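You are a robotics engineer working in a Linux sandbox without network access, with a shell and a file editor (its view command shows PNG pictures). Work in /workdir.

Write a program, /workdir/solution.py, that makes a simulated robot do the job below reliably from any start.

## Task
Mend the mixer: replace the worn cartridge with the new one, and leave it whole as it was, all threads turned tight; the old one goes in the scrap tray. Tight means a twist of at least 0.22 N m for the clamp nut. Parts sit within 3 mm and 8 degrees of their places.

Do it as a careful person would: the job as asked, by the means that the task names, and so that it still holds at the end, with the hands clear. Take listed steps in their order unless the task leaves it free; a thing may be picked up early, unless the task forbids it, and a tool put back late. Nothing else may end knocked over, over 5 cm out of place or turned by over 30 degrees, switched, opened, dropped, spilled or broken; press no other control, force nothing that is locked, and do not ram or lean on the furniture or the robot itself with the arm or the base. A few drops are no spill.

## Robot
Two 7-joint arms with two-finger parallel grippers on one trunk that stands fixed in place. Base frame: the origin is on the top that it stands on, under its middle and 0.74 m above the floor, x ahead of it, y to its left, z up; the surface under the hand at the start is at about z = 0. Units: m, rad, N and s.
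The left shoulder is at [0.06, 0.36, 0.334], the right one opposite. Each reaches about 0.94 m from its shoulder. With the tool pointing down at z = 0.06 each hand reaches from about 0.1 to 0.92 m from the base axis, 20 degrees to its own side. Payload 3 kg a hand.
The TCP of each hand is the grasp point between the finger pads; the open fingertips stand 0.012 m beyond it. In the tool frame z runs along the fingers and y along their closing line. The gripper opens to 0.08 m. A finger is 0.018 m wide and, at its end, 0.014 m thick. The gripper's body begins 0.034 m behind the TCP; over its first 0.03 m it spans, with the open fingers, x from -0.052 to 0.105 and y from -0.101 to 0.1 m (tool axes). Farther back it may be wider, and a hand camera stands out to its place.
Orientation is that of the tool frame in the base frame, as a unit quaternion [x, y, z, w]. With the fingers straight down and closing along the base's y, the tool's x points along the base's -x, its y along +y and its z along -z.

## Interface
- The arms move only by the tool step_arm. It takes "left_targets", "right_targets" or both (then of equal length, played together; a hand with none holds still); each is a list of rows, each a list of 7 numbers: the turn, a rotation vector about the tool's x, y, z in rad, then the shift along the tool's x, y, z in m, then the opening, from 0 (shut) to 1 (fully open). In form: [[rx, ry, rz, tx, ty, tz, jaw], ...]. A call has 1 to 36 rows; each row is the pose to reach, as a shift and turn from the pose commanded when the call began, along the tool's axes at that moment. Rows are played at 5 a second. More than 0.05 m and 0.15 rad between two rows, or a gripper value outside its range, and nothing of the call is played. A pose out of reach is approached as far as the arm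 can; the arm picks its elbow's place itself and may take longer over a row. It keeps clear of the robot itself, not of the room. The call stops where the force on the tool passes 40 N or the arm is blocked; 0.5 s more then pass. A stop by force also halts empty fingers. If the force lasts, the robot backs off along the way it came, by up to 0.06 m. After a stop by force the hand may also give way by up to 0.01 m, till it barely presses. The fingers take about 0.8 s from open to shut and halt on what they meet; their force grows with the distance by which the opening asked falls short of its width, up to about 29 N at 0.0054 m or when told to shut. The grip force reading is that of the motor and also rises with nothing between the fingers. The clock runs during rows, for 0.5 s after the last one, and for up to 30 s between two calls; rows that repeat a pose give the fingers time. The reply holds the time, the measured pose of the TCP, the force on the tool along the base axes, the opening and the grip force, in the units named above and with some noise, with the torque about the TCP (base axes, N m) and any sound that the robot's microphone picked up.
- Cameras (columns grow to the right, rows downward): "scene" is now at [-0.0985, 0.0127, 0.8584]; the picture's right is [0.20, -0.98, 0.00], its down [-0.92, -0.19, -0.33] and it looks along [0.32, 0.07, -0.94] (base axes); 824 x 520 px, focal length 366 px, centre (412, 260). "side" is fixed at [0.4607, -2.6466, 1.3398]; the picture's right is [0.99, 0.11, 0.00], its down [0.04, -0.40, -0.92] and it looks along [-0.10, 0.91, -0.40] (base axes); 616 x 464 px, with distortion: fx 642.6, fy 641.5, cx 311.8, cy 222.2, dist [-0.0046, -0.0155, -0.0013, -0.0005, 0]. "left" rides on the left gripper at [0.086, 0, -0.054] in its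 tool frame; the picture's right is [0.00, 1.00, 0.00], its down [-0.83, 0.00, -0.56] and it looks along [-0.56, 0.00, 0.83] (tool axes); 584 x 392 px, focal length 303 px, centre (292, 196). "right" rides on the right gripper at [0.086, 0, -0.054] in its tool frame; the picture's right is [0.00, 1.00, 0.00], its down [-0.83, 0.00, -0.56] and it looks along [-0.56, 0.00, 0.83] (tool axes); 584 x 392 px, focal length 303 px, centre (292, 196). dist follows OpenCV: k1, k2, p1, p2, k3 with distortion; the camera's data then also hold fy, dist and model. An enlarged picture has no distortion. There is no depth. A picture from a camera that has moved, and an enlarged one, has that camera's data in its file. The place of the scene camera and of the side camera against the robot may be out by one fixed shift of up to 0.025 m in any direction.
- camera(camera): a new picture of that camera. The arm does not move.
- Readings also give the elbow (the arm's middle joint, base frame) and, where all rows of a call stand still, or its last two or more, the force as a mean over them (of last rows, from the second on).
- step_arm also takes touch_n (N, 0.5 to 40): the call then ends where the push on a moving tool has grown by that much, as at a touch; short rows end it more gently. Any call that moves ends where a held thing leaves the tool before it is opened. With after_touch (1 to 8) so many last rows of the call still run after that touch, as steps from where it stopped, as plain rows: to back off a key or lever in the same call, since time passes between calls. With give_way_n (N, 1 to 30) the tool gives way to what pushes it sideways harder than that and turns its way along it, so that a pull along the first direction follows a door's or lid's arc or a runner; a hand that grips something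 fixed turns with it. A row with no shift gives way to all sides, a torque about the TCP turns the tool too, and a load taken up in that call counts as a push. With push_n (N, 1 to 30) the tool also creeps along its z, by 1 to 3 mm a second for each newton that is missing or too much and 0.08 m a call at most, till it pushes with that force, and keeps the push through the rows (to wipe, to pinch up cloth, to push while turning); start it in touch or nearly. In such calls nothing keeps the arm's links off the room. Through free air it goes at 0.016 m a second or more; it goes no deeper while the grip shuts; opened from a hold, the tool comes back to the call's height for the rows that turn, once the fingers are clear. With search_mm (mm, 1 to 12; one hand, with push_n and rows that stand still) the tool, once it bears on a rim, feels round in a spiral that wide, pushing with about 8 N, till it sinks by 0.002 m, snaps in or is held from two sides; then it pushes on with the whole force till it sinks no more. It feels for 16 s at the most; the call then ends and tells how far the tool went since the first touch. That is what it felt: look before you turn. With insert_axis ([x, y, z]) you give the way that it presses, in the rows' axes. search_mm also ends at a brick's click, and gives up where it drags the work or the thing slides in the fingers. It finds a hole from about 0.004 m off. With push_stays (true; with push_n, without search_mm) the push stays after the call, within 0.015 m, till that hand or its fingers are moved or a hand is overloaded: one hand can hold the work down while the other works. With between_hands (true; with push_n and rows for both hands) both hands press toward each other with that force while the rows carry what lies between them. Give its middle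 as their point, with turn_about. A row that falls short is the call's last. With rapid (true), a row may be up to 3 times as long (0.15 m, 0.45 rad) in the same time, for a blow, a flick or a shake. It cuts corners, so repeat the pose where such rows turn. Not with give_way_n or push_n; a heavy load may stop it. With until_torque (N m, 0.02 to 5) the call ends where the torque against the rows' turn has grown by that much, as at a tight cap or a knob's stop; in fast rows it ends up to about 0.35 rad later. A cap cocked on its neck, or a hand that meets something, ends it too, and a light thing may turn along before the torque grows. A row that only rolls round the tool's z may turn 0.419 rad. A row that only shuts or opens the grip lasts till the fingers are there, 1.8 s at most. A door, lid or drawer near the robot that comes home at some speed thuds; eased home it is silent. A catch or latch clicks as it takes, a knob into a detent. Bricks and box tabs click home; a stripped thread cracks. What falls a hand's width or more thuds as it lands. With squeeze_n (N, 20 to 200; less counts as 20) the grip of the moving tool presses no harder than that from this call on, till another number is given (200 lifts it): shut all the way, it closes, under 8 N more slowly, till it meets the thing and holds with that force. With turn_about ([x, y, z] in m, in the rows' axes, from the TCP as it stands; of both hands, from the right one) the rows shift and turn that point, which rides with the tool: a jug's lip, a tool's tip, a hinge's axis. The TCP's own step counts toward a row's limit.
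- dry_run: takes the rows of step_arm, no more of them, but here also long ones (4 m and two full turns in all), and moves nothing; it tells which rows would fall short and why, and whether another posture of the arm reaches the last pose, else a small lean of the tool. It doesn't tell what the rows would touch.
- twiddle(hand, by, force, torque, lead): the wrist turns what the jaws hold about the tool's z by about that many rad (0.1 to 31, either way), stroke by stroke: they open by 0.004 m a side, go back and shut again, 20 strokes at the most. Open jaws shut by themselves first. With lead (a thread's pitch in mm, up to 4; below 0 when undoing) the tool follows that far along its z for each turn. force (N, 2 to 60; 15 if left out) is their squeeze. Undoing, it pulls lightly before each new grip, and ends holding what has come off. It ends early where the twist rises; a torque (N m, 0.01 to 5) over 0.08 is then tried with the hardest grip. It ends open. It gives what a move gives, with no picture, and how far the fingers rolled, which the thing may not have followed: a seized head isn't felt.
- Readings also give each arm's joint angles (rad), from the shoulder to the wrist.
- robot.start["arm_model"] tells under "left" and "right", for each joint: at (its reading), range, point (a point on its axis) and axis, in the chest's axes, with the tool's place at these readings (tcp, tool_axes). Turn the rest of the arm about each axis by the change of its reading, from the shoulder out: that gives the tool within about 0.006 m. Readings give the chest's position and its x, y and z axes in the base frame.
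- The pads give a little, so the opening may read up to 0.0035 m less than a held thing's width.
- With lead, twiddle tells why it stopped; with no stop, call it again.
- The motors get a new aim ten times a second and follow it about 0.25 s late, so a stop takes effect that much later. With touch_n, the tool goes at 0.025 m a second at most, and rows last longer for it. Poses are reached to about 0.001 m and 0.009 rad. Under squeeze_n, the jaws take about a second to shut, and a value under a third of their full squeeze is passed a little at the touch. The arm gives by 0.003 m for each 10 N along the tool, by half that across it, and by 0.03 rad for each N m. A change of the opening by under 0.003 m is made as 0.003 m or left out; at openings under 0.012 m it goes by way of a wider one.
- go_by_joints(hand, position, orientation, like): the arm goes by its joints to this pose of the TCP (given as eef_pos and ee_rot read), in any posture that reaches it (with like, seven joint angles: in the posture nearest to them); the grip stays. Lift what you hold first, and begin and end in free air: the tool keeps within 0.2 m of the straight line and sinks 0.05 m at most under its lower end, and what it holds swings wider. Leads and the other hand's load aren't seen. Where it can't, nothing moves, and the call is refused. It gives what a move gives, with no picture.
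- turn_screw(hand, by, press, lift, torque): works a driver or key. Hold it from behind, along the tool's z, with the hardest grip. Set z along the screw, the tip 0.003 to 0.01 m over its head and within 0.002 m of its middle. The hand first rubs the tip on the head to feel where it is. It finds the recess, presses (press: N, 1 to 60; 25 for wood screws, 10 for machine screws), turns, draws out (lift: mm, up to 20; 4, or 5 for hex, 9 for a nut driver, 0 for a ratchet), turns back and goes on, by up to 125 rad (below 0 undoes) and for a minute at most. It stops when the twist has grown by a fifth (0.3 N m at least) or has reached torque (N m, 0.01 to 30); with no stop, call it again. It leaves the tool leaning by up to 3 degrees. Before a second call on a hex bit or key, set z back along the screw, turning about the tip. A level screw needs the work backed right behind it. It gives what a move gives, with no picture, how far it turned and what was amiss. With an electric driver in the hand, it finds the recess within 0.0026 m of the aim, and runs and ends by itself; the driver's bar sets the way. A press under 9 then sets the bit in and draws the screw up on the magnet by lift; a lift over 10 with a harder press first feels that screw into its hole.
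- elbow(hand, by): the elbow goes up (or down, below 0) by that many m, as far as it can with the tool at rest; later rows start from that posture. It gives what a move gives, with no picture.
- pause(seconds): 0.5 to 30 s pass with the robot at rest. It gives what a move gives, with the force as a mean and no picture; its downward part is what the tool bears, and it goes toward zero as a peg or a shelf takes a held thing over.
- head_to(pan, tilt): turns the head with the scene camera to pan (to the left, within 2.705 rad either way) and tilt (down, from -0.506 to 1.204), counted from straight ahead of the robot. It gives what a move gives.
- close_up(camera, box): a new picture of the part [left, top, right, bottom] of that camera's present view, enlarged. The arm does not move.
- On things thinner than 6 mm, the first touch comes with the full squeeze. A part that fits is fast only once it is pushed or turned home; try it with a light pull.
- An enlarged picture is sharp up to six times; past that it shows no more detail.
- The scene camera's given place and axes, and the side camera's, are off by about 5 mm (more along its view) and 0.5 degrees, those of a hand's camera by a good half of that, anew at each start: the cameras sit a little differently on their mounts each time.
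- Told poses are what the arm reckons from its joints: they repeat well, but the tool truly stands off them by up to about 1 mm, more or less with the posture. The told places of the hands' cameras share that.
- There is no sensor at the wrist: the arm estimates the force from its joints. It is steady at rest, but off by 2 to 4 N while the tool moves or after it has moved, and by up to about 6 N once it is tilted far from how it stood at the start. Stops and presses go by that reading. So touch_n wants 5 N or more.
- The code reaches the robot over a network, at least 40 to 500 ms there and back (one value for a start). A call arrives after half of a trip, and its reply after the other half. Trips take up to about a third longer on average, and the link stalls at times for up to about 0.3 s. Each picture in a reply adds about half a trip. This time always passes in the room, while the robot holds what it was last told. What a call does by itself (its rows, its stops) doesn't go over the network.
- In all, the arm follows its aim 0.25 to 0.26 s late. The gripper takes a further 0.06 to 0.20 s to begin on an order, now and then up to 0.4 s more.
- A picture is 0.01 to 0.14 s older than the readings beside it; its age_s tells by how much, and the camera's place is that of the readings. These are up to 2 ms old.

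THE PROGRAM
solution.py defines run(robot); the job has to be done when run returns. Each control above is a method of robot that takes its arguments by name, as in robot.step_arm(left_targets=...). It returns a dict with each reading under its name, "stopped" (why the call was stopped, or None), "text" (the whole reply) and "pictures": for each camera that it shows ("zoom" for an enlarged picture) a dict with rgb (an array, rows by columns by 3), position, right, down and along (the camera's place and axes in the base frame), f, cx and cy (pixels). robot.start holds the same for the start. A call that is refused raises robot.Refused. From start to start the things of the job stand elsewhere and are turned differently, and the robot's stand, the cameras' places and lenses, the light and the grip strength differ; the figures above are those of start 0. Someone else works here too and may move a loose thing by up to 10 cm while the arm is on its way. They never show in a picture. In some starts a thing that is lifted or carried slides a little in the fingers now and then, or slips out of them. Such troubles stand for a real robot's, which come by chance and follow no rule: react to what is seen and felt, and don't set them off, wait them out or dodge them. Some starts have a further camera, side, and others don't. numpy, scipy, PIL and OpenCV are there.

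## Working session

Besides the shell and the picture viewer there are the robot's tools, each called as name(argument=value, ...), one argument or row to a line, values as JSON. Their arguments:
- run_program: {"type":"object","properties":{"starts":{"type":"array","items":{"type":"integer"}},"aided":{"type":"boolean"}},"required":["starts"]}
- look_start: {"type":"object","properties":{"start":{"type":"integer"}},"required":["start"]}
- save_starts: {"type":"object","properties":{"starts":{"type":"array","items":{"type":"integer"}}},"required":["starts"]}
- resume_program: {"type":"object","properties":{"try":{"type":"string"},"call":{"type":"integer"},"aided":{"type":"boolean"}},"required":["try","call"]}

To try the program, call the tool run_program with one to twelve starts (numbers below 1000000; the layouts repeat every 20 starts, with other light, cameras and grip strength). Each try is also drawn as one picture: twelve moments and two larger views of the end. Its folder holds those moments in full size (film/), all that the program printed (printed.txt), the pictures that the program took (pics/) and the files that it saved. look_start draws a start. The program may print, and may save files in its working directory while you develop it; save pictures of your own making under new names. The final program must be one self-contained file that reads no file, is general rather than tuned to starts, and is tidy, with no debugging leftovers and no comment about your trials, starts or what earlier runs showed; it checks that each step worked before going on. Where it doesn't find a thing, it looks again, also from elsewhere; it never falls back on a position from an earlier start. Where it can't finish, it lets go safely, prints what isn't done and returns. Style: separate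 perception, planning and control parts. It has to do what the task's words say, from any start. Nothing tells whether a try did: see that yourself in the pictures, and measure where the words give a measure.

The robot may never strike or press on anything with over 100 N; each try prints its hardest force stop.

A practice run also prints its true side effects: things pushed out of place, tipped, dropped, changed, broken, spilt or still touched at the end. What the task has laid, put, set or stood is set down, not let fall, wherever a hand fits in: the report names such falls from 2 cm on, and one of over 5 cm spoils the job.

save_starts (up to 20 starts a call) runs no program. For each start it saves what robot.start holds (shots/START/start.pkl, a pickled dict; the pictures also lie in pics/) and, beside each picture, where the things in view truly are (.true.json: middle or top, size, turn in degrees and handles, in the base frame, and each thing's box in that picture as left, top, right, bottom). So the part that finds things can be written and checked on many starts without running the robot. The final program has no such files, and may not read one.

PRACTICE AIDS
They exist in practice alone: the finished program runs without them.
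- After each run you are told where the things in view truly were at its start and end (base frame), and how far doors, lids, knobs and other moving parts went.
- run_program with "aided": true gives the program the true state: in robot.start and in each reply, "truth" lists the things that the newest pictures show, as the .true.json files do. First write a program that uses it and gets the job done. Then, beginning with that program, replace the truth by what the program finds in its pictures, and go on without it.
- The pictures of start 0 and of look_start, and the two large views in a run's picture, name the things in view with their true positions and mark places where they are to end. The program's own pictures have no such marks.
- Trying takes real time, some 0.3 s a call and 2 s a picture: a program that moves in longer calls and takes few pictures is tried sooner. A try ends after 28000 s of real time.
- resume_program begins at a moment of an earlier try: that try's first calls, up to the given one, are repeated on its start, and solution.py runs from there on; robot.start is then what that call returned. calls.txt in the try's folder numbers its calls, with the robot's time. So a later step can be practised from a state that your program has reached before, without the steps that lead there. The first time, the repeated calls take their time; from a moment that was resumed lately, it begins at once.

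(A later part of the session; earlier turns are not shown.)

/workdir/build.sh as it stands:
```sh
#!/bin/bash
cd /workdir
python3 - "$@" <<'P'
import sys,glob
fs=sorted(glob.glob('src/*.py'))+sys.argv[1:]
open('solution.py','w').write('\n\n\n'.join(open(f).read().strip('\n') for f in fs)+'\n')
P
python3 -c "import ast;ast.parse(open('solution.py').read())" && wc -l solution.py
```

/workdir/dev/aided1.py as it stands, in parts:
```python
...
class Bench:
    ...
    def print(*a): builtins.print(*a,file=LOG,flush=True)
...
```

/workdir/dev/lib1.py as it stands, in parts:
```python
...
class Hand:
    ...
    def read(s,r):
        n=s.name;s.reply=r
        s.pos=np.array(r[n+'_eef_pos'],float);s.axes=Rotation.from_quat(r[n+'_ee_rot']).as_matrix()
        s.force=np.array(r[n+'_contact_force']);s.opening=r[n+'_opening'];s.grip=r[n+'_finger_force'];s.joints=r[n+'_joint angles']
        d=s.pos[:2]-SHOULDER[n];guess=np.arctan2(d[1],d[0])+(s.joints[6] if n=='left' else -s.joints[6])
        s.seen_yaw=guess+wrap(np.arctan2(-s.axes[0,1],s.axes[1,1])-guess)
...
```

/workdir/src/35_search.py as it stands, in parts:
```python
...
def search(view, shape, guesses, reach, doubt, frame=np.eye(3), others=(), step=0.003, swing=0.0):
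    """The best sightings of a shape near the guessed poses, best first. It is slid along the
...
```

```bash
cd /workdir && for d in runs/047*; do echo "## $d $(cat $d/probe.txt | tr '\n' ';')"; grep -E "= inspect (m)|!!" $d/log.txt | grep -v "inspect new" | tail -n +1 | cut -c1-130 | head -12; done
```

```text
## runs/047_start102 ok 77;the lever is nowhere to be seen 3967;
  48  102.7    = inspect m0.22 at[221.1  91.2  56. ] tilt 91 ERR~[  -6.6    7.2 -102.8] (true tilt 22)
  54  117.8    = inspect m0.40 at[282.6 104.1 131.1] tilt 13 ERR~[ 0.5  0.4 -2.2] (true tilt 22)
  81  165.3    = inspect m0.70 at[383.5  55.6  -0.1] tilt 0 ERR[-0.3 -0.4 -0.1] dh 0.6 (true tilt 0)
 133  278.0    = inspect m0.02 at[313.6 712.   48.7] tilt 90 ERR~[ 46.2 592.  -85. ] (true tilt 74)
 139  294.9    = inspect m0.17 at[276.6  94.8 123.6] tilt 1 ERR~[-4.3 -1.9 19.2] (true tilt 74)
 159  355.9    = inspect m0.13 at[ 38.2 -24.5  49. ] tilt 92 ERR~[-237.8 -135.6  -84.9] (true tilt 74)
 166  393.7    = inspect m0.22 at[-73.1  51.3  28.2] tilt 177 ERR~[-326.3  -13.3 -104.3] (true tilt 74)
 178  437.9    = inspect m0.07 at[568.3 750.2  23.4] tilt 90 ERR~[ 314.1  622.5 -100.6] (true tilt 74)
 181  444.8    = inspect m0.20 at[768.7 615.2  22.1] tilt 88 ERR~[502.8 549.4 -90.9] (true tilt 74)
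 194  477.1    = inspect m0.18 at[-79.6  51.1  48.9] tilt 89 ERR~[-305.2  -59.3  -85.1] (true tilt 74)
 200  499.3    = inspect m0.03 at[443.1 167.5  48.5] tilt 90 ERR~[173.5  96.  -84.9] (true tilt 74)
 206  517.5    = inspect m0.02 at[534.6 526.1  31.7] tilt 110 ERR~[284.  462.9 -97.2] (true tilt 74)
## runs/047_start103 ok 155;ok 19;the lever is nowhere to be seen 4708;
  77  161.4    = inspect m0.02 at[269.2 657.1  49.3] tilt 90 ERR~[214.9 699.2  21.4] (true tilt 177)
  83  177.9    = inspect m0.19 at[224.6  43.8 123.1] tilt 2 ERR~[156.7 109.3 124.6] (true tilt 177)
 103  234.9    = inspect m0.62 at[ 62.5 -48.3  28.1] tilt 176 ERR~[ 0.5 -0.1  1.8] (true tilt 177)
 143  328.4    = inspect m0.62 at[372.7  35.7  23.3] tilt 90 ERR~[ 0.2  0.4 -0.7] (true tilt 90)
 149  340.2    = inspect m0.69 at[277.7 172.1  -0.2] tilt 0 ERR[ 0.2  0.3 -0.2] dh 0.1 (true tilt 0)
 176  388.5    = inspect m0.68 at[380.1  27.   -0.4] tilt 0 ERR[-0.3 -0.5 -0.4] dh 0.1 (true tilt 0)
 199  436.7    = inspect m0.70 at[185.9 232.8  -0.3] tilt 0 ERR[-0.3 -0.5 -0.3] dh -0.6 (true tilt 0)
 278  581.5    = inspect m0.02 at[287.6 661.1  49.5] tilt 91 ERR~[ 84.8 582.4 -83.6] (true tilt 75)
 286  609.2    = inspect m0.18 at[221.4  55.  122.5] tilt 2 ERR~[-8.8 -5.3 20. ] (true tilt 75)
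 290  630.7      !! go no hand gets there
 304  669.4    = inspect m0.17 at[-150.3  695.6   23.5] tilt 90 ERR~[-342.   615.7  -99.6] (true tilt 75)
 317  708.2    = inspect m0.03 at[676.9 567.5  49.4] tilt 91 ERR~[450.4 536.5 -83.7] (true tilt 75)
## runs/047_start107 the lever is nowhere to be seen 6601;
  78  194.4    = inspect m0.00 at[178.8 538.7  31.8] tilt 158 ERR~[  27.6  571.2 -100.4] (true tilt 79)
  85  215.4    = inspect m0.19 at[181.9  -5.1 123.9] tilt 2 ERR~[-4.1 -3.  18.4] (true tilt 79)
  98  269.1    = inspect m0.20 at[67.8  3.4 23.3] tilt 90 ERR~[-110.8  -18.6 -101.6] (true tilt 79)
 105  290.7    = inspect m0.15 at[173.5   4.5 130.6] tilt 1 ERR~[ -2.4 -15.2  26.2] (true tilt 79)
 115  320.3    = inspect m0.16 at[ 105.3 -274.6   24.8] tilt 94 ERR~[ -76.4 -293.4  -91. ] (true tilt 79)
 134  398.1    = inspect m0.20 at[-13.2  -4.6  48.3] tilt 90 ERR~[-195.1  -17.7  -86.1] (true tilt 79)
 134  398.1      !! go no hand gets there
 147  438.0    = inspect m0.03 at[593.5 497.9  48.9] tilt 89 ERR~[442.4 529.3 -85.9] (true tilt 79)
 166  506.5    = inspect m0.20 at[474.6 666.7  28. ] tilt 176 ERR~[ 349.1  669.6 -105.3] (true tilt 79)
 172  525.8    = inspect m0.18 at[524.7 731.3  23.6] tilt 91 ERR~[ 367.3  700.5 -101.6] (true tilt 79)
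 174  534.4      !! go the left hand was stopped: stopped in row 9 (left hand): the force on the tool passed its limit at 40 N (th
 190  587.8    = inspect m0.17 at[258.8 657.8  50.8] tilt 159 ERR~[ 78.9 665.3 -91.7] (true tilt 79)
## runs/047_start110 ok 170;ok 155;ok 50;
  34   72.0  = inspect m0.69 at[404.5 184.4   0. ] tilt 0 ERR[-0.2  0.3  0. ] dh 0.3 (true tilt 0)
  56  114.7    = inspect m0.18 at[271.  136.9 123.6] tilt 1 ERR[181.4 -55.2 123.6] dh 8.0 (true tilt 0)
  83  174.1    = inspect m0.03 at[287.5 727.8  48.7] tilt 91 ERR[197.8 535.7  48.7] dh 152.0 (true tilt 0)
 107  239.8    = inspect m0.28 at[492.9   5.3  30.2] tilt 151 ERR[ 403.3 -186.8   30.2] dh -95.5 (true tilt 0)
 116  268.3    = inspect m0.73 at[ 89.7 191.6   0. ] tilt 0 ERR[ 0.1 -0.5  0. ] dh -0.7 (true tilt 0)
 167  363.7    = inspect m0.18 at[267.  137.1 121.7] tilt 1 ERR~[ 258.7 -123.9  124.7] (true tilt 177)
 177  387.8    = inspect m0.02 at[338.8 753.1  49.6] tilt 92 ERR~[332.9 489.8  21.4] (true tilt 177)
 201  454.9    = inspect m0.20 at[500.  -31.4  32.4] tilt 110 ERR~[ 497.  -242.     9.1] (true tilt 177)
 217  494.8    = inspect m0.66 at[ 19.9 228.8  28.4] tilt 177 ERR~[ 2.  -1.4  1.5] (true tilt 177)
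 251  558.5    = inspect m0.21 at[154.8  28.7  23.3] tilt 89 ERR~[10.1  2.7  5.4] (true tilt 177)
 260  591.7    = inspect m0.63 at[152.2  18.2  27.8] tilt 177 ERR~[-0.3 -0.4  1.2] (true tilt 177)
 292  652.7    = inspect m0.50 at[204.8 -20.4  23.1] tilt 89 ERR~[ 1.   0.1 -0.8] (true tilt 90)
## runs/047_start115 ok 78;ok 148;no hand gets at the lever 7440;
  49  104.9    = inspect m0.16 at[187.6 195.6  33.5] tilt 91 ERR~[  17.9   29.3 -114.9] (true tilt 18)
  55  118.3    = inspect m0.38 at[230.9 150.4 135. ] tilt 7 ERR~[ 0.8 -1.8  4.8] (true tilt 18)
  82  163.9    = inspect m0.68 at[311.5  15.7  -0.2] tilt 0 ERR[-0.7 -0.8 -0.2] dh 0.3 (true tilt 0)
 135  277.4    = inspect m0.01 at[268.4 730.8  49.5] tilt 91 ERR~[180.9 714.4  15.4] (true tilt 90)
 145  301.4    = inspect m0.18 at[235.  139.3 122.6] tilt 1 ERR~[146.3 122.3 118.5] (true tilt 90)
 157  341.7    = inspect m0.46 at[93.3 22.7 23.2] tilt 90 ERR~[-1.3 -0.1 -0.7] (true tilt 90)
 157  341.7    !! go no hand gets there
 189  421.4    = inspect m0.30 at[85.9 15.2 23.5] tilt 91 ERR~[22.3 53.1 -0.6] (true tilt 90)
 198  454.6    = inspect m0.52 at[85.7 15.3 23.5] tilt 90 ERR~[-0.2 -0.4 -0.6] (true tilt 90)
 230  518.6    = inspect m0.75 at[375.8 162.   -0.2] tilt 0 ERR[ 0.1 -0.2 -0.2] dh 0.2 (true tilt 0)
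 271  602.8    = inspect m0.24 at[236.2 144.7 122.9] tilt 2 ERR~[ 6.9 -1.7 -4.2] (true tilt 40)
 279  623.5    = inspect m0.01 at[244.2 726.9  48.4] tilt 90 ERR~[  44.5  556.  -108. ] (true tilt 40)
## runs/047_start121 ok 18;ok 61;the lever is nowhere to be seen 5032;
  48  105.8    = inspect m0.56 at[216.9 237.6  -0.2] tilt 0 ERR[ 1.2 -1.4 -0.2] dh 0.9 (true tilt 0)
  75  162.1    = inspect m0.69 at[182.8  99.4 133.3] tilt 12 ERR~[ 0.8 -0.2 -0.5] (true tilt 12)
 150  312.7    = inspect m0.01 at[200.9 707.   49.8] tilt 91 ERR~[ 49.8 560.9 -84.8] (true tilt 80)
 157  331.9    = inspect m0.17 at[170.6 110.7 135.3] tilt 2 ERR~[ -2.6 -29.7  31.4] (true tilt 80)
 160  337.3    = inspect m0.22 at[210.5 159.1  28.2] tilt 177 ERR~[  25.1   42.7 -104.3] (true tilt 80)
 180  415.8    = inspect m0.12 at[ 43.7 -25.   48. ] tilt 91 ERR~[-136.8 -158.   -85.2] (true tilt 80)
 196  458.6    = inspect m0.18 at[-17.5   3.3  49.2] tilt 90 ERR~[-198.1  -98.5  -84.8] (true tilt 80)
 207  505.1    = inspect m0.21 at[-136.9  723.4   31.7] tilt 107 ERR~[-263.4  620.5  -96.9] (true tilt 80)
 219  540.1    = inspect m0.17 at[226.6 148.5  54.3] tilt 93 ERR~[ 45.4  17.9 -80. ] (true tilt 80)
 228  565.7    = inspect m0.03 at[627.3 607.5  48.1] tilt 91 ERR~[447.8 508.  -85.1] (true tilt 80)
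 264  628.4    = inspect m0.20 at[545.  776.   17.4] tilt 95 ERR~[ 358.6  648.1 -103.9] (true tilt 80)
 270  644.4    = inspect m0.17 at[438.7 791.   22.8] tilt 86 ERR~[ 312.7  658.4 -101.2] (true tilt 80)
```

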